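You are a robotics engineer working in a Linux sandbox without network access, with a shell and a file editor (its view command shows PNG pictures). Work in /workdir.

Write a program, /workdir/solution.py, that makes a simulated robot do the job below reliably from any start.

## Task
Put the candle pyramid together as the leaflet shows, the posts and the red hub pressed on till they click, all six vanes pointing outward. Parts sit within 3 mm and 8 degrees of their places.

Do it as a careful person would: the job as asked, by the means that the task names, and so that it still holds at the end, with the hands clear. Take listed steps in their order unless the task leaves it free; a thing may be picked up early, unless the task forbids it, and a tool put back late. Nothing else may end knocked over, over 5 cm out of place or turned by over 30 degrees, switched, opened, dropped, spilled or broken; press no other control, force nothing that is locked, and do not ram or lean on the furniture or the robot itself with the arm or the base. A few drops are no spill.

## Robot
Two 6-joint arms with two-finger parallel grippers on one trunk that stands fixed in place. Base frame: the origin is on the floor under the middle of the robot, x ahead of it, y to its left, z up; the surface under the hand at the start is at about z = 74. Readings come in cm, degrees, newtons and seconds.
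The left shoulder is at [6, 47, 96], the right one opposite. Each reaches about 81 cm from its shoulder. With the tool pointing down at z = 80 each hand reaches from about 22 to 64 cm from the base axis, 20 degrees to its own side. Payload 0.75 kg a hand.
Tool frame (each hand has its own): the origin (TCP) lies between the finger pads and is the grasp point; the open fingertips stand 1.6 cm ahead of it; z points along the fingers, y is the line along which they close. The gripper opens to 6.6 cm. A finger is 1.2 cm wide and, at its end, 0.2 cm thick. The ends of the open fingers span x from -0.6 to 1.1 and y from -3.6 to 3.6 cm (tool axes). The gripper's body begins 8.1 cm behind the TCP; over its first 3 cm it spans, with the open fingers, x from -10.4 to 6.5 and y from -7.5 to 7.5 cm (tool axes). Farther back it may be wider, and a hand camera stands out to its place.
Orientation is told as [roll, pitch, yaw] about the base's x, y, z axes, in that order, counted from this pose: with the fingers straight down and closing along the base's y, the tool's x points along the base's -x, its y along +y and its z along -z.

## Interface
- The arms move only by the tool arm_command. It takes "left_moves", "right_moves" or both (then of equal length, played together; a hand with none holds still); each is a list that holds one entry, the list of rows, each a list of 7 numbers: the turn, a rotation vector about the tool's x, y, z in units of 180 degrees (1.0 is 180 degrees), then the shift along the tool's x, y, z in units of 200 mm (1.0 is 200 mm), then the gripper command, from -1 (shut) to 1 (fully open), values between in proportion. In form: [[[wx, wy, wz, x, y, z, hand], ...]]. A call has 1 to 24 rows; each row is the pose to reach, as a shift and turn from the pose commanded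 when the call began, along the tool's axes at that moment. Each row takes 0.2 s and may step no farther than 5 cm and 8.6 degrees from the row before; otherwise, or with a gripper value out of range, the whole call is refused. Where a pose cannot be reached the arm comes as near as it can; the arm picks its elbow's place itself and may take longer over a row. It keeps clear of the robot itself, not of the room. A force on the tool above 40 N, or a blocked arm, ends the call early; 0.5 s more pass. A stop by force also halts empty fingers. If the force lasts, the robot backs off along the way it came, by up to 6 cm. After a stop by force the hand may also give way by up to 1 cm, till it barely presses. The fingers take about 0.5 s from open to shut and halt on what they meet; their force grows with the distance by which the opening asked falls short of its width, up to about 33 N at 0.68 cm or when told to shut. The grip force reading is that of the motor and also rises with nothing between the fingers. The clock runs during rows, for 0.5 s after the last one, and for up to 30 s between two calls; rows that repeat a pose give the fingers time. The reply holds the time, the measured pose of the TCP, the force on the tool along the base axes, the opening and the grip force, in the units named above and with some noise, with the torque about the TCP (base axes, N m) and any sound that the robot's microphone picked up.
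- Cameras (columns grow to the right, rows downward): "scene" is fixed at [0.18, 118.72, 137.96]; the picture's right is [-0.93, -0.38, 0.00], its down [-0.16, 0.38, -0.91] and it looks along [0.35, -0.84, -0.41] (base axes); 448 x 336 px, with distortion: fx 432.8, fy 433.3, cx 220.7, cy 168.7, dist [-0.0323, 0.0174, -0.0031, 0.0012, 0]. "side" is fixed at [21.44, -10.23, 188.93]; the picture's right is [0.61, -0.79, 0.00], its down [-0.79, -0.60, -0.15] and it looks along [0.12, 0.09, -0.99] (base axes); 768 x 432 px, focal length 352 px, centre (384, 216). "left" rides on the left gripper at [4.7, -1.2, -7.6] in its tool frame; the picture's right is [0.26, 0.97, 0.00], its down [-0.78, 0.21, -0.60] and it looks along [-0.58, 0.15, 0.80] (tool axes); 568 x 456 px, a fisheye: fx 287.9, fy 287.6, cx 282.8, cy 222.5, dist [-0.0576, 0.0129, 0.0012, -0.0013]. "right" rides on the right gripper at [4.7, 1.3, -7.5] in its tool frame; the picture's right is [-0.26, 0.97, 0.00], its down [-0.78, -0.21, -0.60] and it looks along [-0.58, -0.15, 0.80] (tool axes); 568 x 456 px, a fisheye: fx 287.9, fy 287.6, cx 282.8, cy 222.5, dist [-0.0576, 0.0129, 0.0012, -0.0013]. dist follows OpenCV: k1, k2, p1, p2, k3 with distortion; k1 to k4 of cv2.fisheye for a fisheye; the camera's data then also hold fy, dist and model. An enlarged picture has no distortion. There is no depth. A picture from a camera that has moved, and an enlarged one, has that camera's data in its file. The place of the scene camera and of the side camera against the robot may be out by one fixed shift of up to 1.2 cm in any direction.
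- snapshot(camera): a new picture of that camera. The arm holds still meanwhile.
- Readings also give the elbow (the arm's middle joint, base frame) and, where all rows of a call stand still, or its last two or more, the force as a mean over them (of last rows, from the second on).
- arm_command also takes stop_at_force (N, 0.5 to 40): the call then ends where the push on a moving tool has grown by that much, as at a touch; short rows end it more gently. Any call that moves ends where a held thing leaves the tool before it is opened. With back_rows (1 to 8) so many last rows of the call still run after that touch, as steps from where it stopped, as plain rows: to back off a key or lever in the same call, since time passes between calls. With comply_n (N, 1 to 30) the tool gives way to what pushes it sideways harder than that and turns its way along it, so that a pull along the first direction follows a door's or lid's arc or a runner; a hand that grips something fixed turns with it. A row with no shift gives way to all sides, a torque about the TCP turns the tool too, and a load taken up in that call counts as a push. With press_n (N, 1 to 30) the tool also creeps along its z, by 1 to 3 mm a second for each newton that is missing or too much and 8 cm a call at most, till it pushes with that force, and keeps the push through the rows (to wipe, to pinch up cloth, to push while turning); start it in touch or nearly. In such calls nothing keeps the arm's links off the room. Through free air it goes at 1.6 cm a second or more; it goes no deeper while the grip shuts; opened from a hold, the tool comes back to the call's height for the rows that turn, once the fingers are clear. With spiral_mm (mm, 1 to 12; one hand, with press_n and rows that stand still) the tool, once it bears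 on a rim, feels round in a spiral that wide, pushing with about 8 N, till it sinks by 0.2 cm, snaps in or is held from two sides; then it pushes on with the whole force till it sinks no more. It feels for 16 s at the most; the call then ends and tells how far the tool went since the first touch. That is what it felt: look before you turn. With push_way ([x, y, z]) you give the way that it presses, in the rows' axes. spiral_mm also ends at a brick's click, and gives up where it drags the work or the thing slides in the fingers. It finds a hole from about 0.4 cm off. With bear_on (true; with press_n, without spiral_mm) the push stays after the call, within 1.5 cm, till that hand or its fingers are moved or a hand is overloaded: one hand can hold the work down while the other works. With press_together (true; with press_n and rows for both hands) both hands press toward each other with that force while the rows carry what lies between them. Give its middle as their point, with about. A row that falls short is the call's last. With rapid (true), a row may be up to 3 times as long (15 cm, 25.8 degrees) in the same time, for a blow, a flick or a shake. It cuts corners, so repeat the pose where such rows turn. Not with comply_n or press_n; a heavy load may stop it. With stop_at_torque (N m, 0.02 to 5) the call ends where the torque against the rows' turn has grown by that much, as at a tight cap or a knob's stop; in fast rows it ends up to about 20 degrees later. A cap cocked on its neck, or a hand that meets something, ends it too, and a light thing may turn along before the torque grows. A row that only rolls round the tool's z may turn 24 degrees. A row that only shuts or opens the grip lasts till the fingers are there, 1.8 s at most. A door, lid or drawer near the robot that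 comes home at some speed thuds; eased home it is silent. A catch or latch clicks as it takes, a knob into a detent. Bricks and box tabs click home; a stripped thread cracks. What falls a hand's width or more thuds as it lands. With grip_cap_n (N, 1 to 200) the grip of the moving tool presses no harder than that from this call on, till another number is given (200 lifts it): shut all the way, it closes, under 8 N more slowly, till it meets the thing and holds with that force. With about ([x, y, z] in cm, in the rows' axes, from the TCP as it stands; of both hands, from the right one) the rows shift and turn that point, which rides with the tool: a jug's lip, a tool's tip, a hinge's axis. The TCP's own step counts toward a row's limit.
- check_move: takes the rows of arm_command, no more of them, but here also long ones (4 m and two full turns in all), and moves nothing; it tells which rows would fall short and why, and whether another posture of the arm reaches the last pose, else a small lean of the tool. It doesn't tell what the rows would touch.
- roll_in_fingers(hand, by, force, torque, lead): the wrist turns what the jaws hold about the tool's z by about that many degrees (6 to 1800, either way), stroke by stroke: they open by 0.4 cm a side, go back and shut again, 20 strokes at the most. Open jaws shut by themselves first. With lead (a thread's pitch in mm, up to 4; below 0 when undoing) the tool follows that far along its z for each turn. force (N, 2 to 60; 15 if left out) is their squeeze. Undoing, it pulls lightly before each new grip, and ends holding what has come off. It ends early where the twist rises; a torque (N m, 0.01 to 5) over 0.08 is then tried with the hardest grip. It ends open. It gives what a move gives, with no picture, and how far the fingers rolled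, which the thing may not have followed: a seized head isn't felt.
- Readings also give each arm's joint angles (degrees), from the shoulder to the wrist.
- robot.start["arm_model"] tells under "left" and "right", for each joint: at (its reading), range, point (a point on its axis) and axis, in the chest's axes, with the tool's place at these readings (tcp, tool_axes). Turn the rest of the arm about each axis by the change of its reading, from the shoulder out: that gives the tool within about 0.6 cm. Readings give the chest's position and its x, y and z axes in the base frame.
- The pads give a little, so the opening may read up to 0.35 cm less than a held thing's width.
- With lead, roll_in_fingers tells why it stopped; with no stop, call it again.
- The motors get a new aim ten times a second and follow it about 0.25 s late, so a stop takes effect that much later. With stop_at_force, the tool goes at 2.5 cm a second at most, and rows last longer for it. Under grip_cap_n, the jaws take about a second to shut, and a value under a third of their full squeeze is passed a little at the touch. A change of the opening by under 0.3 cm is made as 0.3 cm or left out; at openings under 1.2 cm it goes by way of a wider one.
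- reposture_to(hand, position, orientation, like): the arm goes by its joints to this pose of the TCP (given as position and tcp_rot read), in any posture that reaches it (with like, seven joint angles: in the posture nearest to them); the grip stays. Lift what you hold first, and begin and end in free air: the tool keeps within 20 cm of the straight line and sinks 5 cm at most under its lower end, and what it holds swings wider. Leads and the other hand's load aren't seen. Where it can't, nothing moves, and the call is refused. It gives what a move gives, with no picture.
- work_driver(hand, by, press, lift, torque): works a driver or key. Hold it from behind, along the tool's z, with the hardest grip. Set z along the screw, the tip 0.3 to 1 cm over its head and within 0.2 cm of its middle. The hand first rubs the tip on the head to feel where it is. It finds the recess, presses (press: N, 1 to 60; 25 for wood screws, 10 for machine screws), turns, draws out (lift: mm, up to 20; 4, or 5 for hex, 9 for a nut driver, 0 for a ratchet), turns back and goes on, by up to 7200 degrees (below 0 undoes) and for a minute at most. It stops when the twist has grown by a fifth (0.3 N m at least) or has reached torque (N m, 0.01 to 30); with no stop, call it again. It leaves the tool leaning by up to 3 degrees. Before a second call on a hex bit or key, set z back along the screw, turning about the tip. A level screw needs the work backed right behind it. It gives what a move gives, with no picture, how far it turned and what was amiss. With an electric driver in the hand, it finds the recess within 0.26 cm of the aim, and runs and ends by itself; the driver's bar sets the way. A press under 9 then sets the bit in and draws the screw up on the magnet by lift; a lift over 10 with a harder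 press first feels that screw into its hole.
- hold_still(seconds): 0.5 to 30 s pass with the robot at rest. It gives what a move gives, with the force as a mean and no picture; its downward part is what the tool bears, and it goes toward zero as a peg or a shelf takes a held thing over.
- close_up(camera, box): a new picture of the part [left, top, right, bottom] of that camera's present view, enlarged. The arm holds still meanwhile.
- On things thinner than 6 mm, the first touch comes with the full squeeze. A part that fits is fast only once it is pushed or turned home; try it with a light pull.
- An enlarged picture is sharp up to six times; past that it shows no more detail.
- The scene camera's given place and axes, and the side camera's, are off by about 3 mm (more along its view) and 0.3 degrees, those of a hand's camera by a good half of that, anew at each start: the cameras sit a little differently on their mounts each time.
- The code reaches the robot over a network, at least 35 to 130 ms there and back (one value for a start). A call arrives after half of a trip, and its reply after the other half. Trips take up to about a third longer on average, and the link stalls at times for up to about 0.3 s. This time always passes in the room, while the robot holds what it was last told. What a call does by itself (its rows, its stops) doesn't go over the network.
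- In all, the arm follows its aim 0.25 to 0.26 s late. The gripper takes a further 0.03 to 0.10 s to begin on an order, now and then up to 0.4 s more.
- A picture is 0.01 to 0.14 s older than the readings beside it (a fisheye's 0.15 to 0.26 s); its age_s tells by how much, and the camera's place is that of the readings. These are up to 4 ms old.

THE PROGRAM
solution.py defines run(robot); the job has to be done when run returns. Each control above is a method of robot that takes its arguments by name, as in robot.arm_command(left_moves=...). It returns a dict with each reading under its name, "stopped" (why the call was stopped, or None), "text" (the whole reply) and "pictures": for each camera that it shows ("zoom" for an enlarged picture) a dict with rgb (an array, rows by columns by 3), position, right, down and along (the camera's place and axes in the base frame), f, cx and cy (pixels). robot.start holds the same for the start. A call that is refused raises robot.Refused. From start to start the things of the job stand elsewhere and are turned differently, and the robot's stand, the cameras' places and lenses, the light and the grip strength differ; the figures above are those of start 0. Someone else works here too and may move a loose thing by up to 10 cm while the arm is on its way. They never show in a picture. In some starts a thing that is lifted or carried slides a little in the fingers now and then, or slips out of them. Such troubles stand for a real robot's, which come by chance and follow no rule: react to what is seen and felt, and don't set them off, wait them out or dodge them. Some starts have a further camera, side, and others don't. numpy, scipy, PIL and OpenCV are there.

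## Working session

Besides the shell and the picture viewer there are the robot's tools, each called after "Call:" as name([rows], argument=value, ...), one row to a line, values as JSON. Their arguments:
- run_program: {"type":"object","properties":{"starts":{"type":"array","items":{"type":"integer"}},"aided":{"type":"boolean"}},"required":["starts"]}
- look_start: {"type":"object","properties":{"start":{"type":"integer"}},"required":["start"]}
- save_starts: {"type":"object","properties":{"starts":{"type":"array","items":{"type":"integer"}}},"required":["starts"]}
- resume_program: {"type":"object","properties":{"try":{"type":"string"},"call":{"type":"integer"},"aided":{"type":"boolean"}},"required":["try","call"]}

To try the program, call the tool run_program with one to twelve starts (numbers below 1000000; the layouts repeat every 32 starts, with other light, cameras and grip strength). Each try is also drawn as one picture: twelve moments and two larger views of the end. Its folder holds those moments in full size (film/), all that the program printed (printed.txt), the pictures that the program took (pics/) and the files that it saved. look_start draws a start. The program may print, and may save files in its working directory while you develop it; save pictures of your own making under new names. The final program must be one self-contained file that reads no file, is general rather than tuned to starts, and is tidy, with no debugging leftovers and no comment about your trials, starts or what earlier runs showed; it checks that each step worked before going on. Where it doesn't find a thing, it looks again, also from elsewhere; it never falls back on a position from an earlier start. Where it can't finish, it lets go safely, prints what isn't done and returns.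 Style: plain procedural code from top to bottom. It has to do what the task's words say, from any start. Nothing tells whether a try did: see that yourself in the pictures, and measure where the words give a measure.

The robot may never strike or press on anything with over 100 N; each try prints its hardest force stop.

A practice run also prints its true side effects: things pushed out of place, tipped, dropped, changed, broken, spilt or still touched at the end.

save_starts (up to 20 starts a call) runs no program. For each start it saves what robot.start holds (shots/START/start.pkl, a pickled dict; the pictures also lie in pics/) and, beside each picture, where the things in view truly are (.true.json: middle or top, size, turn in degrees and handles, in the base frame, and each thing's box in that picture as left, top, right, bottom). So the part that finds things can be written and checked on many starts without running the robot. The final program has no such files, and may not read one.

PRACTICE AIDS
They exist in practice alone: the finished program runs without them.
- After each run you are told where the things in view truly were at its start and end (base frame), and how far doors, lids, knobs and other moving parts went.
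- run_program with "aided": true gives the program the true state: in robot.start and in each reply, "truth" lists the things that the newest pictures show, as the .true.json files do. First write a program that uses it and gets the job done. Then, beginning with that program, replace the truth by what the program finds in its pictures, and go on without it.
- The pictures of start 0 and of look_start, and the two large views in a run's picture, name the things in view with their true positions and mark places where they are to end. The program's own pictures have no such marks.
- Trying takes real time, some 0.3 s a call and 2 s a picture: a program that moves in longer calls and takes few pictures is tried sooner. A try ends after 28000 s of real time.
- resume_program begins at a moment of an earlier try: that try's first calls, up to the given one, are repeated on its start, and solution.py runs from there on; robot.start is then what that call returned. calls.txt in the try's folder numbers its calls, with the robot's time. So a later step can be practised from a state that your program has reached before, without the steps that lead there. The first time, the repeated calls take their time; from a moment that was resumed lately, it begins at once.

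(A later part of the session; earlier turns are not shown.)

```bash
cd /workdir; cat src/e_move.py src/d_parts.py
```

```text
# ------------------------------------------------------------- moving an arm

FULL_OPENING, FULL_GRIP = 6.6, 200
SAG = np.array([0.0, 0.14, 0.16, 0.3, 0.3, 0.0])
BAND = np.array([0.33, 0.7, 0.55, 0.22, 0.2, 0.33])
CREEP = np.array([0.1, 0.05, 0.18, 0.35, 0.3, 0.2])
COMPLIANCE = np.array([1.33, 0.216, 0.252, 5.5, 1.54, 5.5])
PLAY = np.array([0.0, 0.0, 0.0, 3.0, 4.0, 3.0])
SCATTER = np.array([0.06, 0.1, 0.15, 0.12, 0.14, 0.14])


def new_arm(robot, side):
    arm = Record(robot=robot, side=side, shoulder=np.array(robot.start["arm_model"][side]["point"][1])
                 + robot.start["chest position"], lens=robot.start["pictures"][side], offsets=np.zeros(6),
                 signs=np.array([-1, 1, 1, -1, 1, -1]) if side == "left" else np.ones(6),
                 habits=[], aim=None, reply=None, clicks=0, span=FULL_OPENING, load=None, gains=np.ones(3, np.float32))
    take_reading(arm, robot.start)
    arm.given_mount = inv(arm.read) @ camera_pose(arm.lens)
    arm.mount = arm.given_mount
    arm.rest = easiest_postures(arm.shoulder, frame([28, 1.05 * arm.shoulder[1], 107], DOWN))[0]
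    return arm


def camera_pose(picture):
    u, _, v = np.linalg.svd(np.stack([picture["right"], picture["down"], picture["along"]], 1))
    return frame(picture["position"], u @ v)


def corrected(arm, T, q, offsets):
    """Where the tool truly is when it reads T at the joint angles q."""
    return links(arm.shoulder, q + offsets)[2] @ inv(links(arm.shoulder, q)[2]) @ T


def take_reading(arm, reply):
    side = arm.side
    R = Rotation.from_euler("xyz", reply[side + "_tcp_rot"], degrees=True).as_matrix() @ DOWN
    arm.read = frame(reply[side + "_position"], R)
    arm.joints = np.delete(reply[side + "_joint angles"], 2) * arm.signs
    arm.pose = corrected(arm, arm.read, arm.joints, arm.offsets)
    arm.q = nearest_posture(arm, arm.pose, arm.joints + arm.offsets)
    if arm.q is None or abs(arm.q - arm.joints - arm.offsets).max() > 1:
        arm.q = arm.joints + arm.offsets
    arm.opening, arm.force = reply[side + "_opening"], np.array(reply[side + "_force"])
    if reply is not arm.reply:
        listen(arm, reply)
    arm.reply = reply


def listen(arm, reply):
    """Counts the parts that are heard to click in, less those that are heard to come out."""
    heard = " ".join(line for line in reply.get("text", "").splitlines() if line.startswith("heard"))
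    arm.clicks += heard.count("snap") - heard.count("pop")


def nearest_posture(arm, T, like):
    reaching = [q for q in postures(arm.shoulder, T) if np.isfinite(q[0])]
    return min(reaching, key=lambda q: abs(q - like).max(), default=None)


def torques(arm, q, point, force):
    """The joint torques (N m) of a force at a point of the hand."""
    return np.degrees(force @ jacobian(arm, q, point)[:3]) / 100


def sag(arm, q):
    """How far the arm's weight turns each joint past its command."""
    elbow, wrist, T, _ = links(arm.shoulder, q)
    weight = torques(arm, q, apply(T, [-1, 0, -12]), -9 * EZ)
    weight[:3] += torques(arm, q, (elbow + wrist) / 2, -7 * EZ)[:3]
    weight[:2] += torques(arm, q, (arm.shoulder + elbow) / 2, -8 * EZ)[:2]
    return SAG * weight


def settled(q, target, band):
    """Where joints with friction come to rest."""
    q = np.clip(q, target - band, target + band)
    return q + CREEP * (target - q)


def frictions(arm, q, count=30):
    """Likely values of each joint's further sag and dead band near a posture, from the latest moves."""
    draws = np.random.default_rng(0).normal(size=(2, 1500, 1))
    extra, band = 0.35 * draws[0] * np.ones(6), BAND * np.exp(0.25 * draws[1])
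    doubt = np.zeros_like(extra)
    for age, (before, target, after) in enumerate(arm.habits[:-15:-1]):
        spread_ = SCATTER ** 2 * (1 + 0.35 * age) + (0.012 * norm(after - q)) ** 2
        doubt += 2.5 * np.log1p((settled(before, target + extra, band) - after) ** 2 / spread_ / 4)
    shares = np.cumsum(np.exp(doubt.min(0) - doubt), 0)
    picks = np.stack([np.searchsorted(s, (np.arange(count) + 0.5) / count * s[-1]) for s in shares.T], 1)
    return np.take_along_axis(extra, picks, 0), np.take_along_axis(band, picks, 0)


def note_habit(arm, before):
    arm.habits.append((before, arm.aim + arm.offsets + sag(arm, arm.q), arm.q))


def grip_value(span):
    return float(np.clip(2 * span / FULL_OPENING - 1, -1, 1))


def command(arm, control, **arguments):
    """Calls a control that moves the arm, and takes its readings. Returns why it stopped or was refused, or None."""
    try:
        take_reading(arm, control(**arguments))
    except arm.robot.Refused as refusal:
        return f"refused: {refusal}"
    return arm.reply["stopped"]


def anchor(arm, q=None):
    """Gives the arm a command in absolute terms, so that the commanded pose is known. Returns why it stopped, or None."""
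    q = arm.q if q is None else q
    aim = q - arm.offsets - sag(arm, q)
    T = links(arm.shoulder, aim)[2]
    angles = Rotation.from_matrix(T[:3, :3] @ DOWN).as_euler("xyz", degrees=True)
    stop = command(arm, arm.robot.reposture_to, hand=arm.side, position=T[:3, 3].tolist(), orientation=angles.tolist(),
                   like=np.insert(aim * arm.signs, 2, 0.0).tolist())
    arm.aim = arm.q - arm.offsets - sag(arm, arm.q) if stop else aim
    return stop


def send(arm, aims, span=None, **options):
    """Plays commanded joint angles, one row each. Returns why it stopped, or None."""
    arm.span = arm.span if span is None else span
    while aims:
        back, rows = inv(links(arm.shoulder, arm.aim)[2]), []
        for aim in aims[:24]:
            step = back @ links(arm.shoulder, aim)[2]
            row = np.r_[turn_of(step) / 180, step[:3, 3] / 20]
            if rows and norm(row[:3] - rows[-1][:3]) * 180 > 8.5:
                break
            rows.append([*row.tolist(), grip_value(arm.span)])
        stop = command(arm, arm.robot.arm_command, **{arm.side + "_moves": [rows]}, **options)
        arm.aim, aims = None if stop else aims[len(rows) - 1], aims[len(rows):]
        if stop:
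            return stop
    return None


def spread(arm, aims, pace):
    """The commands with rows put in between, so that no row goes farther than the pace."""
    rows, last = [], arm.aim
    for aim in aims:
        shares = np.linspace(0, 1, int(abs(aim - last).max() / 3) + 2)
        poses = [links(arm.shoulder, last + share * (aim - last))[2] for share in shares]
        lengths = np.cumsum([0] + [max(norm(B[:3, 3] - A[:3, 3]) / pace, norm(turn_of(inv(A) @ B)) / 7.6,
                                       abs(aim - last).max() * shares[1] / 10, 1e-9)
                                   for A, B in zip(poses, poses[1:])])
        marks = np.linspace(0, lengths[-1], int(lengths[-1]) + 2)[1:]
        rows += [last + share * (aim - last) for share in np.interp(marks, lengths, shares)]
        last = aim
    return rows


def follow(arm, path, pace=3.5, rest=2, span=None, free=True):
    """Moves through true joint angles, allowing for sag and friction."""
    if arm.aim is None:
        anchor(arm)
    extra, band = (values.mean(0) for values in frictions(arm, path[-1]))
    drag, aims = band * (1 - CREEP), []
    pull = np.clip((arm.aim + arm.offsets + sag(arm, arm.q) + extra - arm.q) / drag, -1, 1)
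    before = arm.q
    for last, q in zip([arm.q, *path], path):
        before = np.where((q - last) * pull < 0, last, before)
        pull = np.where(abs(q - last) > 0.04, np.sign(q - last), pull)
        aims.append(q - arm.offsets - sag(arm, q) - extra + pull * drag)
    rows = spread(arm, aims, pace)
    stop = send(arm, rows + rows[-1:] * rest, span)
    short = inv(arm.pose) @ links(arm.shoulder, path[-1])[2]
    if stop or norm(short[:3, 3]) > 3 or norm(turn_of(short)) > 9 or abs(arm.q - path[-1]).max() > 30:
        arm.aim = None
        return stop or "fell short"
    if free and rest:
        note_habit(arm, before)
    return None


def jacobian(arm, q, point):
    """The shift of a point of the hand and the hand's turn for a degree of each joint."""
    elbow, wrist, _, axes = links(arm.shoulder, q)
    levers = point - np.array([arm.shoulder, arm.shoulder, elbow, wrist, wrist, wrist])
    return np.vstack([np.radians(np.cross(axes, levers)).T, axes.T])


def steer(arm, points, shifts, free=True, weights=(1, 1, 0.4)):
    """Shifts points of the hand by a few millimetres, with the command that friction likeliest turns into that.

    For a single point the hand is not turned."""
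    if arm.aim is None:
        anchor(arm)
    extra, band = frictions(arm, arm.q)
    commanded, before, freedom = links(arm.shoulder, arm.aim)[2], arm.q, np.repeat([1, len(points) > 1], 3)
    rates, effect = inv(jacobian(arm, arm.aim, commanded[:3, 3])), np.vstack([jacobian(arm, before, p)[:3] for p in points])
    target, wanted = arm.aim + arm.offsets + sag(arm, before) + extra, np.ravel(shifts)
    step, chance = np.linalg.lstsq(effect @ rates * freedom, wanted, rcond=1e-6)[0], np.random.default_rng(1)
    for width in (0.6, 0.35, 0.2, 0.1, 0.04):
        steps = step + np.vstack([np.zeros(6), chance.normal(0, width, (250, 6)) * freedom])
        miss = (settled(before, target + (steps @ rates.T)[:, None], band) - before) @ effect.T - wanted
        costs = ((miss * np.tile(weights, len(points))) ** 2).sum(2).mean(1) / len(points)
        step = steps[np.argmin(costs + steps ** 2 @ np.repeat([0.004, 0.0005], 3))]
    aim = nearest_posture(arm, nudged(commanded, np.roll(step, 3), commanded[:3, 3]), arm.aim)
    stop = "out of reach" if aim is None else send(arm, [aim] * 3)
    if free and not stop:
        note_habit(arm, before)
    return stop


def push_down(arm, start, point, force, play=0.0, aside=ORIGIN):
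    """Pushes down at a point of the hand that rested at the posture start.

    The command takes up so much play in the joints, and is shifted aside by the joints with the least friction."""
    if arm.aim is None:
        anchor(arm)
    extra, band = (values.mean(0) for values in frictions(arm, start))
    load = torques(arm, start, point, -force * EZ)
    given = np.clip((arm.q - start) * np.sign(load), 0, play)
    aim = start - arm.offsets - sag(arm, start) - extra + COMPLIANCE * load + (band + given) * np.tanh(load / 0.3)
    aim[[0, 3, 4]] += np.linalg.pinv(jacobian(arm, start, point)[:2, [0, 3, 4]]) @ aside[:2]
    return send(arm, spread(arm, [aim], 0.5) + [aim] * 2)


def straight_path(arm, start, T, step=1.5):
    """Joint angles along the straight way from the posture start to T, or None."""
    A = links(arm.shoulder, start)[2]
    count = int(max(norm(T[:3, 3] - A[:3, 3]) / step, norm(turn_of(inv(A) @ T)) / (3 * step))) + 1
    path = [start]
    for k in range(count):
        q = nearest_posture(arm, between(A, T, (k + 1) / count), path[-1])
        if q is None or abs(q - path[-1]).max() > 40:
            return None
        path.append(q)
    return path[1:]


def set_fingers(arm, span, rows, force=FULL_GRIP):
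    if arm.aim is None:
        anchor(arm)
    return send(arm, [arm.aim] * rows, span, grip_cap_n=force)


# --------------------------------------------------------------- taking pictures

def fisheye_pixels(lens, local):
    off = np.hypot(local[:, 0], local[:, 1])
    theta = np.arctan2(off, local[:, 2])
    bent = theta * (1 + sum(k * theta ** (2 * n + 2) for n, k in enumerate(lens["dist"])))
    return local[:, :2] * (bent / np.maximum(off, 1e-9))[:, None] * [lens["f"], lens["fy"]] + [lens["cx"], lens["cy"]]


def look(arm, points=None, margin=18):
    """An enlarged picture from the hand's camera that takes in the points."""
    size = np.array(arm.lens["rgb"].shape[1::-1])
    middle, half = np.array([size[0] / 2, 160]), 150
    if points is not None:
        pixels = fisheye_pixels(arm.lens, apply(inv(arm.pose @ arm.mount), np.atleast_2d(points)))
        low, high = (np.clip(p, [70, 0], size - [70, 60]) for p in (pixels.min(0) - margin, pixels.max(0) + margin))
        middle, half = (low + high) / 2, np.clip((high - low).max() / 2, 40, 165)
    middle = np.clip(middle, half, size - half)
    box = np.r_[middle - half, middle + half].round().astype(int)
    reply = arm.robot.close_up(camera=arm.side, box=box.tolist())
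    listen(arm, reply)
    picture = reply["pictures"]["zoom"]
    view = view_of(picture, arm.gains)
    view.arm, view.joints, view.opening = arm, arm.joints, arm.opening
    view.read = camera_pose(picture) @ inv(arm.given_mount)
    locate(view)
    return view


def locate(view):
    view.tool = corrected(view.arm, view.read, view.joints, view.arm.offsets)
    view.pose = view.tool @ view.arm.mount


# ------------------------------------------------------------------- the kit
# Each part's origin lies on the face with which it sits on the part below; z points up.

TABLE_HEIGHT, BASE_TOP = 74.0, 2.4
POST_HEIGHT, DISC_TOP, SHAFT_RING, HUB_TOP = 13.45, 1.6, 17.2, 1.4
PITCH = spin(31.5 * EX)


def pin(length):
    return [(0, -length), (0.15, -length), (0.3, 0.25 - length), (0.3, 0)]


def base_shape():
    cup = joined(turned([(1.65, 0), (1.65, 0.21), (1.065, 0.21), (1.065, 1.5), (0.7, 1.5)], "brass", (3,)),
                 round_hole(0.7, 1.5))
    disc = turned([(0, -1.82), (10.86, -1.82), (10.98, -1.7), (10.98, -0.12), (10.86, 0), (0, 0)], "brown")
    return joined(disc, around(round_hole(0.358, 0), 7.2, 3), around(cup, 8.8, 3, 60),
                  turned([(1.2, 0), (1.2, 0.4), (0, 0.4)], "brass"), round_hole(0.342, 0.4))


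def turntable_shape():
    ring, top = SHAFT_RING, 18.3
    return joined(turned(pin(1.4) + [(1.38, 0), (1.38, 0.4)], "brass"),
                  turned([(1.38, 0.4), (4.9, 0.4), (5, 0.5), (5, 1.5), (4.9, DISC_TOP), (0, DISC_TOP)], "white"),
                  around(round_hole(0.33, DISC_TOP), 3.3, 3),
                  turned([(0.79, DISC_TOP), (0.79, 4.55), (0.245, 4.55)], "wood", (1,)),
                  turned([(0.245, 4.55), (0.245, ring - 0.2)], "steel"),
                  turned([(0.245, ring - 0.2), (0.38, ring - 0.2), (0.38, ring), (0.245, ring)], "brass"),
                  turned([(0.245, ring), (0.245, top - 0.25), (0.13, top), (0, top)], "steel"))


def tree_shape():
    return joined(turned(pin(1.0) + [(0.75, 0), (0.75, 0.8)], "wood"),
                  turned([(0.75, 0.8), (1.34, 0.8), (1.34, 1.1), (0.93, 2.45), (1.14, 2.45), (1.14, 2.7), (0.7, 4.0),
                          (0.85, 4.0), (0.85, 4.2), (0.1, 5.8), (0, 5.8)], "green"))


def post_shape():
    half = pin(1.34) + [(0.9, 0), (0.9, 1.85), (0.59, 2.5), (0.78, 3.63)]
    bands = [circle(0.92, z + 0.115 * side, (1, 0), (0, side), "red", 2) for z in (0.965, POST_HEIGHT - 0.965) for side in (-1, 1)]
    return joined(turned(half + [(r, POST_HEIGHT - z) for r, z in half[::-1]], "wood", (4, 11)), shape(bands))


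def crown_shape():
    rim = [(0, -1.33), (7.87, -1.11), (8.38, -0.6), (8.38, 0.6), (7.87, 1.11), (0, 1.33)]
    limb = joined(slab(rim, 0, 1.0, "brown"), placed(round_hole(0.34, 1.0), frame(7.2 * EX)))
    return joined(around(limb, 0, 3), turned([(1.25, 1.0), (1.25, 2.6), (0, 2.6)], "brown", (1,)), round_hole(0.52, 2.6))


def hub_shape():
    return joined(turned([(0, 0), (4.18, 0), (4.3, 0.12), (4.3, 1.28), (4.18, HUB_TOP), (0, HUB_TOP)], "red", (3,)),
                  around(square_hole(0.71, HUB_TOP), 3.2, 6),
                  turned([(1.09, HUB_TOP), (1.09, 2.98), (0.35, 3.55), (0.65, 3.95), (0.08, 4.52), (0, 4.52)], "brass"))


def vane_shape():
    half = [(1.2, 0.69), (7.64, 2.12), (8.16, 1.9), (8.38, 1.39)]
    blade = slab([(x, -y) for x, y in half] + half[::-1], -0.1, 0.1, "wood")
    stem = placed(turned([(0.32, 0.57), (0.32, 1.83), (0, 1.83)], "wood"), spin(90 * EY))
    return joined(slab(oblong(0.66, 0.66), -1.2, 0, "wood", 0.05), slab(oblong(1.13, 1.13), 0, 1.96, "wood", 0.12),
                  placed(joined(blade, stem), frame(1.18 * EZ) @ PITCH))


def candle_shape():
    return turned([(0, 0), (0.58, 0), (0.675, 0.1), (0.675, 6.6), (0.15, 7.3), (0, 7.3)], "red")


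def leaflet_shape():
    """The leaning board with its stand; the origin is the middle of its lower edge."""
    stand = block([(x, y, z) for y in (-12, 12) for x, z in ((2, 0), (LEAF[0], LEAF[1] - 2), (28, 0))], "white")
    board = block([(x + dx, y, z) for y in (-21, 21) for x, z in ((0, 0.3), LEAF) for dx in (0, 0.3)], "white")
    return shape([board.edges], [], np.concatenate([board.pieces, stand.pieces]), board.corners + stand.corners)


LEAF = (14.6, 26.0)
SHAPES = {"base": base_shape(), "turntable": turntable_shape(), "tree": tree_shape(), "post": post_shape(),
          "crown": crown_shape(), "hub": hub_shape(), "vane": vane_shape(), "candle": candle_shape(),
          "leaflet": leaflet_shape(), "wide rack": slab(oblong(16.4, 3), 0, 1.7, "rack"),
          "long rack": joined(slab(oblong(18.9, 2.2), 0, 1.8, "rack"), *[placed(square_hole(0.71, 1.8), frame(x * EX)) for x in (-7, 0, 7)])}
MIDDLES = {"base": ORIGIN, "turntable": 3 * EZ, "tree": 2.4 * EZ, "post": 6.7 * EZ, "crown": EZ, "hub": EZ,
           "vane": np.array([3.0, 0, 1.1]), "candle": 3.6 * EZ, "leaflet": 2 * EX + 3 * EZ, "wide rack": EZ, "long rack": EZ}


def ring(radius, z, count, first=0.0):
    return [spin((first + 360 * k / count) * EZ) @ frame([radius, 0, z]) for k in range(count)]


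# In the leaflet's order: the part by which the seats are found, the seats on it, and how deep a part goes in.
STEPS = {
    "turntable": Record(parent="base", seats=ring(0, 0.4, 1), depth=1.4),
    "tree": Record(parent="turntable", seats=ring(3.3, DISC_TOP, 3), depth=1.0),
    "post": Record(parent="base", seats=ring(7.2, 0, 3), depth=1.33),
    "crown": Record(parent="base", seats=ring(0, POST_HEIGHT, 1), depth=1.35),
    "hub": Record(parent="base", seats=ring(0, 0.4 + SHAFT_RING, 1), depth=1.1),
    "vane": Record(parent="hub", seats=ring(3.2, HUB_TOP, 6), depth=1.2),
    "candle": Record(parent="base", seats=ring(8.8, 0.21, 3, 60), depth=1.29),
}


def first_of(world, kind):
    return next((part for part in world.parts if part.kind == kind), None)


def carrier_of(world, kind):
    return first_of(world, STEPS[kind].parent)


def is_loose(part):
    return part.kind != "base" and not part.parent and not part.holder


def is_seated(part):
    return part is not None and (part.kind == "base" or part.parent is not None)


def riders(world, carrier):
    """All parts that sit on the carrier, directly or not."""
    return [rider for part in world.parts if part.parent is carrier for rider in [part] + riders(world, part)]


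def free_seats(world, kind):
    taken = [part.seat[:3, 3] for part in world.parts if part.kind == kind and part.parent]
    return [seat for seat in STEPS[kind].seats if all(norm(seat[:3, 3] - spot) > 1 for spot in taken)]
```

```bash
cd /workdir; cat src/l_place.py src/i_see.py
```

```text
# ---------------------------------------------------------- putting a part in

GONE = Record(aside=ORIGIN, height=np.inf, lean=np.inf)


def look_at_seat(world, arm, part):
    return look(arm, np.vstack([corners_of(carrier_of(world, part.kind)),
                                apply(pose_of(part), [ORIGIN, 1.5 * MIDDLES[part.kind]])]), 20)


def see_seat(world, part, seat, arms, widest):
    """Sees a held part and its seat together. Returns the pose that it is to take as its hand reckons, or None."""
    mark, slack = carrier_of(world, part.kind), (0.8, 0.8, 6, 0.5, 0.5, 0.4)
    views = [look_at_seat(world, arm, part) for arm in arms]
    fits = (refit(world, [view], mark, slack, 2.0, widest * (mark.kind != "base")) for view in views[::-1])
    found = next((found for found in fits if found.sure), None)
    if not found:
        mark.lost = True
        return None
    believe(world, mark, found.pose)
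    below, above = guess_for(world, views, mark, slack), guess_for(world, views, part, HOLD_SLACK)
    fit(views, [below, above], view_slack=(1, 1, 1, 0.3, 0.3, 0.3))
    if above.score < 0.2:
        return None
    part.grip = inv(part.holder.pose) @ above.pose
    return motion_of(part.kind, above.pose, below.pose @ seat) @ above.pose


def see_amiss(world, part, seat, arms):
    """Sees how a part lies in its seat, since under load the hand is not where it reads.

    Returns its pose, how far its tip is off, less what a wrong depth in the picture explains, and its lean;
    or GONE if the seat is plain to see and the part is not; or None if the pictures tell nothing."""
    mark, tip, verdict = carrier_of(world, part.kind), tip_of(part.kind), None
    for arm in arms[::-1]:
        views = [look_at_seat(world, arm, part)]
        below = refit(world, views, mark, (3, 3, 6, 1, 1, 1), 2.0, 30 * (mark.kind != "base" and not part.holder))
        if below.score > 0.45 and not part.holder:
            believe(world, mark, below.pose)
        above = refit(world, views, part, HOLD_SLACK if part.holder is arm else (5, 5, 5, 0.6, 0.6, 0.6), 1.2)
        if below.sure and above.sure:
            goal = motion_of(part.kind, above.pose, below.pose @ seat) @ above.pose
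            off, sight = apply(above.pose, tip) - apply(goal, tip), unit(goal[:3, 3] - views[0].pose[:3, 3])
            height = off[2] - sight[2] * (off[:2] @ sight[:2]) / (sight[:2] @ sight[:2] + 0.3)
            return Record(pose=above.pose, aside=off * [1, 1, 0], height=height, lean=norm(turn_of(inv(goal) @ above.pose)))
        if below.score > 0.45 and above.count > 40:
            verdict = GONE
    return verdict


def tip_of(kind):
    """The point of a part that enters first."""
    return -STEPS[kind].depth * EZ * (kind not in ("crown", "hub", "candle"))


def step_to(part, goal, height, free=True):
    """Steers the part's tip, or the crown's three holes, to a height over its place. Returns the most that is then amiss."""
    tips = np.array([seat[:3, 3] for seat in STEPS["post"].seats] if part.kind == "crown" else [tip_of(part.kind)])
    aims = apply(goal, tips + height * EZ)
    steer(part.holder, apply(pose_of(part), tips), aims - apply(pose_of(part), tips), free)
    miss = apply(pose_of(part), tips) - aims
    return Record(aside=norm(miss[:, :2], axis=1).max(), height=miss[:, 2].max())


def lower_in(part, goal):
    """Brings the tip close over its hole, and then half a centimetre into it.

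    The crown only goes onto the points of its pins and slides down by itself: in the hand it would lever the posts out."""
    depth = STEPS[part.kind].depth
    for height in (depth + 0.5, depth + 0.25):
        miss = step_to(part, goal, height)
    for _ in range(4):
        if miss.aside > (0.05 if part.kind in ("vane", "hub") else 0.08) or miss.height > 0.2:
            miss = step_to(part, goal, depth + 0.15)
    step_to(part, goal, depth - 0.15, False)
    if part.kind != "crown" and 0.05 < step_to(part, goal, depth - 0.55, False).height < 0.45:
        step_to(part, goal, depth - 0.8, False)


def has_entered(kind, seen):
    if kind == "crown":
        return norm(seen.aside) < 0.16 and seen.lean < 1.6
    return norm(seen.aside) < 0.8 and seen.height < STEPS[kind].depth - 0.35


def hover(part, goal, height, free=True):
    return glide(part.holder, goal @ frame(height * EZ) @ inv(part.grip), 0.7, free=free)


def watch_seat(world, arm, part, seat):
    """Takes a hand's camera to where it sees the part go in."""
    depth = STEPS[part.kind].depth
    around_tip = [polar(0.9, a, z) for a in (0, 120, 240) for z in (depth + 0.1, depth + 0.8)] + tip_of(part.kind)
    points = apply(pose_of(carrier_of(world, part.kind)) @ seat, around_tip)
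    return watch(world, arm, points, 15 if part.kind == "hub" else 28, shown=[part])


def sink(world, part, seat, goal, arms):
    """Takes a part that has entered down to its seat. Returns False if it is seen to be stuck on the way."""
    for height in (0.25, 0.05) if part.kind in CLICKING else (0.2, -0.05, -0.25):
        step_to(part, goal, height, False)
    seen = part.kind not in CLICKING and see_amiss(world, part, seat, arms)
    return not seen or seen.height < 0.33


def enter(world, part, seat, arms):
    """Tries till the part is seen to be in its hole. Returns the pose that it is to take, or None."""
    kind, depth = part.kind, STEPS[part.kind].depth
    for attempt in range(5):
        goal = see_seat(world, part, seat, arms, 180 if attempt == 0 else 10)
        if goal is not None and attempt == 0:
            goal = None if hover(part, goal, HOVER[kind]) else see_seat(world, part, seat, arms, 0)
        if goal is not None and kind == "crown":
            for height in np.arange(pose_of(part)[2, 3] - goal[2, 3] - 0.5, 2.3, -0.5):
                step_to(part, goal, height)
            goal = see_seat(world, part, seat, arms, 0)
        if goal is None:
            return None
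        lower_in(part, goal)
        seen = see_amiss(world, part, seat, arms)
        if seen and has_entered(kind, seen) and (kind == "crown" or sink(world, part, seat, goal, arms)):
            return goal
        if part.holder.opening < EMPTY or hover(part, goal, depth + 1.1, False):
            return None
    return None


def press_home(world, part, arm, arms):
    """Pushes harder and harder till something is heard.

    The hub is kept in the middle by sight: a shaft that leans on the crown would lever the posts out."""
    start, clicks, aside, point = arm.q, arm.clicks, np.zeros(3), arm.pose[:3, 3]
    foot, play = np.r_[pose_of(part)[:2, 3], point[2]] if part.kind in CLICKING else point, PLAY * (part.kind == "post")
    for force in range(5, 30, 3):
        if push_down(arm, start, foot, force, play, aside) or arm.clicks != clicks or norm(arm.pose[:3, 3] - point) > 2.5:
            break
        seen = part.kind == "hub" and see_amiss(world, part, STEPS["hub"].seats[0], arms)
        if seen:
            aside = np.clip(aside - seen.aside, -1.0, 1.0)
    push_down(arm, np.where(play, start, arm.q), foot, 0)


def place(world, part, way):
    """Puts the held part in, presses it home, lets go and checks how it sits."""
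    arm, kind = part.holder, part.kind
    make_way(world, arm, way.stance.q)
    above = (nearest_posture(arm, shifted(way.stance.pose, (HOVER[kind] + more) * EZ), way.stance.q) for more in (1.3, 0))
    if not go(world, arm, next(q for q in above if q is not None)):
        return False
    if kind == "post":
        set_fingers(arm, 0, 2)
    helper, clicks = other_arm(world, arm), arm.clicks
    arms = [arm, helper] if watch_seat(world, helper, part, way.seat) else [arm]
    goal = enter(world, part, way.seat, arms)
    if goal is None:
        if arm.pose[2, 3] < way.stance.pose[2, 3] + HOVER[kind]:
            glide(arm, shifted(arm.pose, HOVER[kind] * EZ), 0.7, free=False)
        return False
    for _ in range(2):
        if kind in CLICKING and arm.clicks <= clicks:
            press_home(world, part, arm, arms)
    part.pressed = int(arm.clicks > clicks)
    part.parent, part.holder, arm.load = carrier_of(world, kind), None, None
    part.seat = way.seat @ spin(turn_of(inv(pose_of(part.parent) @ way.seat) @ goal)[2] * (kind in ROUND) * EZ)
    let_go(arm)
    return part.pressed or sits_well(world, part, arms)


def is_home(kind, aside, height, lean):
    """Whether a part sits in its seat; one that has to click may still lack its last push."""
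    return aside < 0.9 and height < (0.5 if kind in CLICKING else 0.27) and lean < 12


def sits_well(world, part, arms):
    """Looks at a part that was put in, if need be from elsewhere. One that is seen not to be home counts as loose again."""
    sights = []
    for arm in [None] + free_arms(world, pose_of(part)[:3, 3]):
        if arm is None or watch_seat(world, arm, part, part.seat):
            sights += filter(None, [see_amiss(world, part, part.seat, [arm] if arm else arms)])
            if any(is_home(part.kind, norm(seen.aside), seen.height, seen.lean) for seen in sights):
                return True
    if sights:
        poses = [seen.pose for seen in sights if seen is not GONE]
        for rider in riders(world, part)[::-1]:
            rider.pose, rider.parent, rider.lost = pose_of(rider), None, True
        part.pose, part.parent, part.lost = poses[-1] if poses else pose_of(part), None, not poses
    return not sights


# ------------------------------------------------- turning the rotor or the base

def arc(part, T, by):
    """The tool's poses as it turns a part about its upright axis."""
    return [nudged(T, np.r_[a * EZ, ORIGIN], pose_of(part)[:3, 3]) for a in np.linspace(0, by, int(abs(by) / 4) + 2)[1:]]


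def arc_path(arm, part, q, by):
    path = [q]
    for T in arc(part, links(arm.shoulder, q)[2], by):
        path.append(nearest_posture(arm, T, path[-1]))
        if path[-1] is None or abs(path[-1] - path[-2]).max() > 20 or abs(path[-1][4]) < 10:
            return None
    return path[1:]


def way_round(world, part, by):
    """The hand and the grasp with which to turn a part."""
    room, still = room_of(world), room_of(world, [part] + riders(world, part))
    spots = {"base": [cup @ T for cup in ring(8.8, 0, 3, 60) for T in spins("base")], "turntable": spins("turntable"),
             "hub": [vane.seat for vane in riders(world, part)]}[part.kind]
    grasps = [turned_grasp(g, spot) for g in HANDLES[part.kind] for spot in spots]
    starts = pose_of(part) @ np.array([g.pose for g in grasps])
    ends = nudged(np.eye(4), np.r_[by * EZ, ORIGIN], pose_of(part)[:3, 3]) @ starts
    best = Record(cost=np.inf)
    for arm in [arm for arm in world.arms.values() if not arm.load]:
        q, costs = easiest_postures(arm.shoulder, starts)
        costs = costs + easiest_postures(arm.shoulder, ends)[1] + [g.cost for g in grasps]
        for k in np.argsort(costs):
            if costs[k] >= best.cost:
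                break
            span, path = open_span(grasps[k].width), arc_path(arm, part, q[k], by)
            if path and all(arm_gap(still, arm, step, span) > 0.8 for step in path[::2]):
                cost = costs[k] + stance_cost(room, arm, q[k], span, 0) + stance_cost(still, arm, path[-1], span, 0)
                if cost < best.cost:
                    best = Record(cost=cost, arm=arm, grasp=grasps[k], q=q[k], by=by)
    return best


def swing(world, part, by):
    """Turns the base, the turntable or the hub by that much, or by as much of it as one stroke allows.

    The hub is driven by a blade between the open fingers: a grip would press the shaft against the crown."""
    slack = 9 * np.sign(by) * (part.kind == "hub")
    ways = [way_round(world, part, stroke + slack) for stroke in {by, *np.clip(by, [-70, -45, -25], [70, 45, 25])}]
    way = min(ways, key=lambda w: w.cost - abs(getattr(w, "by", 0)) / 12)
    if np.isinf(way.cost):
        return False
    arm = way.arm
    if reach_for(world, arm, part, way.grasp, way.q) is None:
        return False
    if not slack:
        set_fingers(arm, 0, 5)
    path = arc_path(arm, part, arm.q, way.by)
    turned_round = arm.opening > EMPTY and path is not None and not follow(arm, path, 1.2, free=False)
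    if turned_round:
        turn_in_mind(part, way.by - slack)
    let_go(arm, 0 if slack else 1.4)
    if part.kind == "base":
        watch(world, arm, apply(part.pose, BASE_RIM), 60, (32, 38), [part])
    found = refit(world, [look_at(arm, part)], part, (1, 1, 8, 0.6, 0.6, 0.4), 4.0 if part.kind == "base" else 2.0, 60)
    part.lost = found.score < 0.4
    if not part.lost:
        believe(world, part, found.pose)
    return turned_round


# ------------------------------------------------------- seeing known parts

SYMMETRY = {"base": 120, "turntable": 120, "crown": 120, "hub": 60}
ROUND = ("turntable", "tree", "post", "hub", "candle")
HOLD_SLACK = (3, 10, 3, 0.4, 0.15, 0.4)
# A seated vane's blade has play, so from near by its head alone tells how the hub stands.
STEADY = {**SHAPES, "vane": shape([SHAPES["vane"].edges[SHAPES["vane"].edges[:, 0] < 1]], [], SHAPES["vane"].pieces)}


def blockers(world, views, shown):
    """The pieces of the hands and of other things that may hide the shown parts from the views."""
    things = [(hand_solid(round(arm.opening, 1)), arm.pose, 2 if any(v.arm is arm for v in views) else None)
              for arm in world.arms.values()]
    things += [(SOLIDS[p.kind], pose_of(p), None) for p in world.parts if p not in shown]
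    target, pieces = corners_of(*shown), [np.zeros((0, SIDES + 4, 4))]
    for body, T, count in things:
        for view in views:
            box, pixels = project(view, target), project(view, apply(T, body.corners))
            if np.all(pixels.max(0) > box.min(0) - 20) and np.all(pixels.min(0) < box.max(0) + 20):
                pieces.append(body.planes[:count] @ inv(T))
                break
    return np.concatenate(pieces)


def corners_of(*parts):
    return np.vstack([apply(pose_of(part), SOLIDS[part.kind].corners) for part in parts])


def look_at(arm, *parts):
    return look(arm, corners_of(*parts), 25)


def best_spin(views, S, T, others, widest):
    """T turned about its z to where the holes, and whatever else is not round, fit best."""
    radial = abs((S.edges[:, :2] * S.edges[:, 3:5]).sum(1)) > 0.02 * norm(S.edges[:, :2], axis=1)
    marks = shape([S.edges[radial]], [S.flanks[norm(S.flanks[:, :2], axis=1) > 1]], S.pieces)
    angles = np.arange(-widest, widest + 1, 10)
    tries = [fit(views, [guess(marks, T @ spin(a * EZ), (0.1, 0.1, 8, 0.03, 0.03, 0.03), ORIGIN, others, T[:3, :3])], (11, 4))
             for a in angles]
    return tries[np.argmax([(t.agree - 0.4).sum() - abs(a) / 60 for t, a in zip(tries, angles)])].pose


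def guess_for(world, views, part, slack, shapes=STEADY):
    """A part in its believed pose, with those that stand on it."""
    standing = [p for p in world.parts if p.parent is part]
    S = joined(SHAPES[part.kind], *[placed(shapes[p.kind], p.seat) for p in standing])
    axes = part.holder.pose[:3, :3] if part.holder else np.eye(3)
    others = blockers(world, views, [part] + standing)
    return guess(S, pose_of(part), slack, MIDDLES[part.kind], others, axes, not is_loose(part))


def restarted(g, T):
    return Record(**{**vars(g), "pose": T, "expected": T})


def refit(world, views, part, slack, search=0.0, widest=0, shapes=STEADY):
    """Fits a part near its believed pose. It may lie as far off as search, and be turned about its z by widest."""
    best = fit(views, [guess_for(world, views, part, slack, shapes)])
    if search:
        start = slide(views[0], best.shape, best.expected, search, best.others)
        if norm(apply(start, best.pivot) - apply(best.pose, best.pivot)) > 0.1:
            found = fit(views, [restarted(best, start)])
            best = found if found.score > best.score + 0.02 else best
        for twist in world.chance.normal(0, np.minimum(slack, [5, 5, 5, 0.3, 0.3, 0.3]), (8, 6)):
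            if best.score < 0.4 and best.count > 20 and not widest:
                found = fit(views, [restarted(best, nudged(start, twist, apply(start, best.pivot)))])
                best = found if found.score > best.score + 0.12 else best
    if widest:
        widest = widest if riders(world, part) else min(widest, SYMMETRY[part.kind] // 2)
        start = best_spin(views, best.shape, best.pose if search else best.expected, best.others, widest)
        if norm(turn_of(inv(start) @ best.pose)) > 2:
            best = fit(views, [restarted(best, start)], (8, 5, 3, 2))
    best.sure = best.score > 0.25 and best.count > 20
    return best


def see_hold(world, arm, views):
    """Measures how the part lies in the fingers, where it may have swung round. Returns whether it was seen."""
    best = refit(world, views, arm.load, HOLD_SLACK, 0.8)
    if best.score < 0.4:
        for swung in (15, -15, 30, -30, 45, -45, 60, -60, 75, -75, 90, -90):
            start = nudged(best.expected, np.r_[swung * arm.pose[:3, 1], ORIGIN], apply(arm.pose, 0.5 * EZ))
            found = fit(views, [restarted(best, start)])
            if found.score > max(best.score + 0.1, 0.4) and found.count > 40:
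                best, found.sure = found, True
    if best.sure:
        arm.load.grip = inv(arm.pose) @ best.pose
    return best.sure


def believe(world, part, T):
    """Takes over a part's pose as seen; a seated part moves the base along."""
    if part.holder:
        part.grip = inv(part.holder.pose) @ T
    elif is_loose(part):
        part.pose = T
    else:
        base, old = first_of(world, "base"), pose_of(part)
        base.pose = shifted(base.pose, (T - old)[:3, 3] * [1, 1, 0])
        turn_in_mind(part, turn_of(inv(old) @ T)[2] * (part.kind in SYMMETRY))


def turn_in_mind(part, by):
    if part.kind == "base":
        part.pose = part.pose @ spin(by * EZ)
    else:
        part.seat = part.seat @ spin(by * EZ)


def motion_of(kind, old, new):
    """What takes a part from the old pose to the new, leaving out a round part's turn about its axis."""
    R = align(old[:3, 2], new[:3, 2]) if kind in ROUND else new[:3, :3] @ old[:3, :3].T
    return frame(new[:3, 3] - R @ old[:3, 3], R)
```

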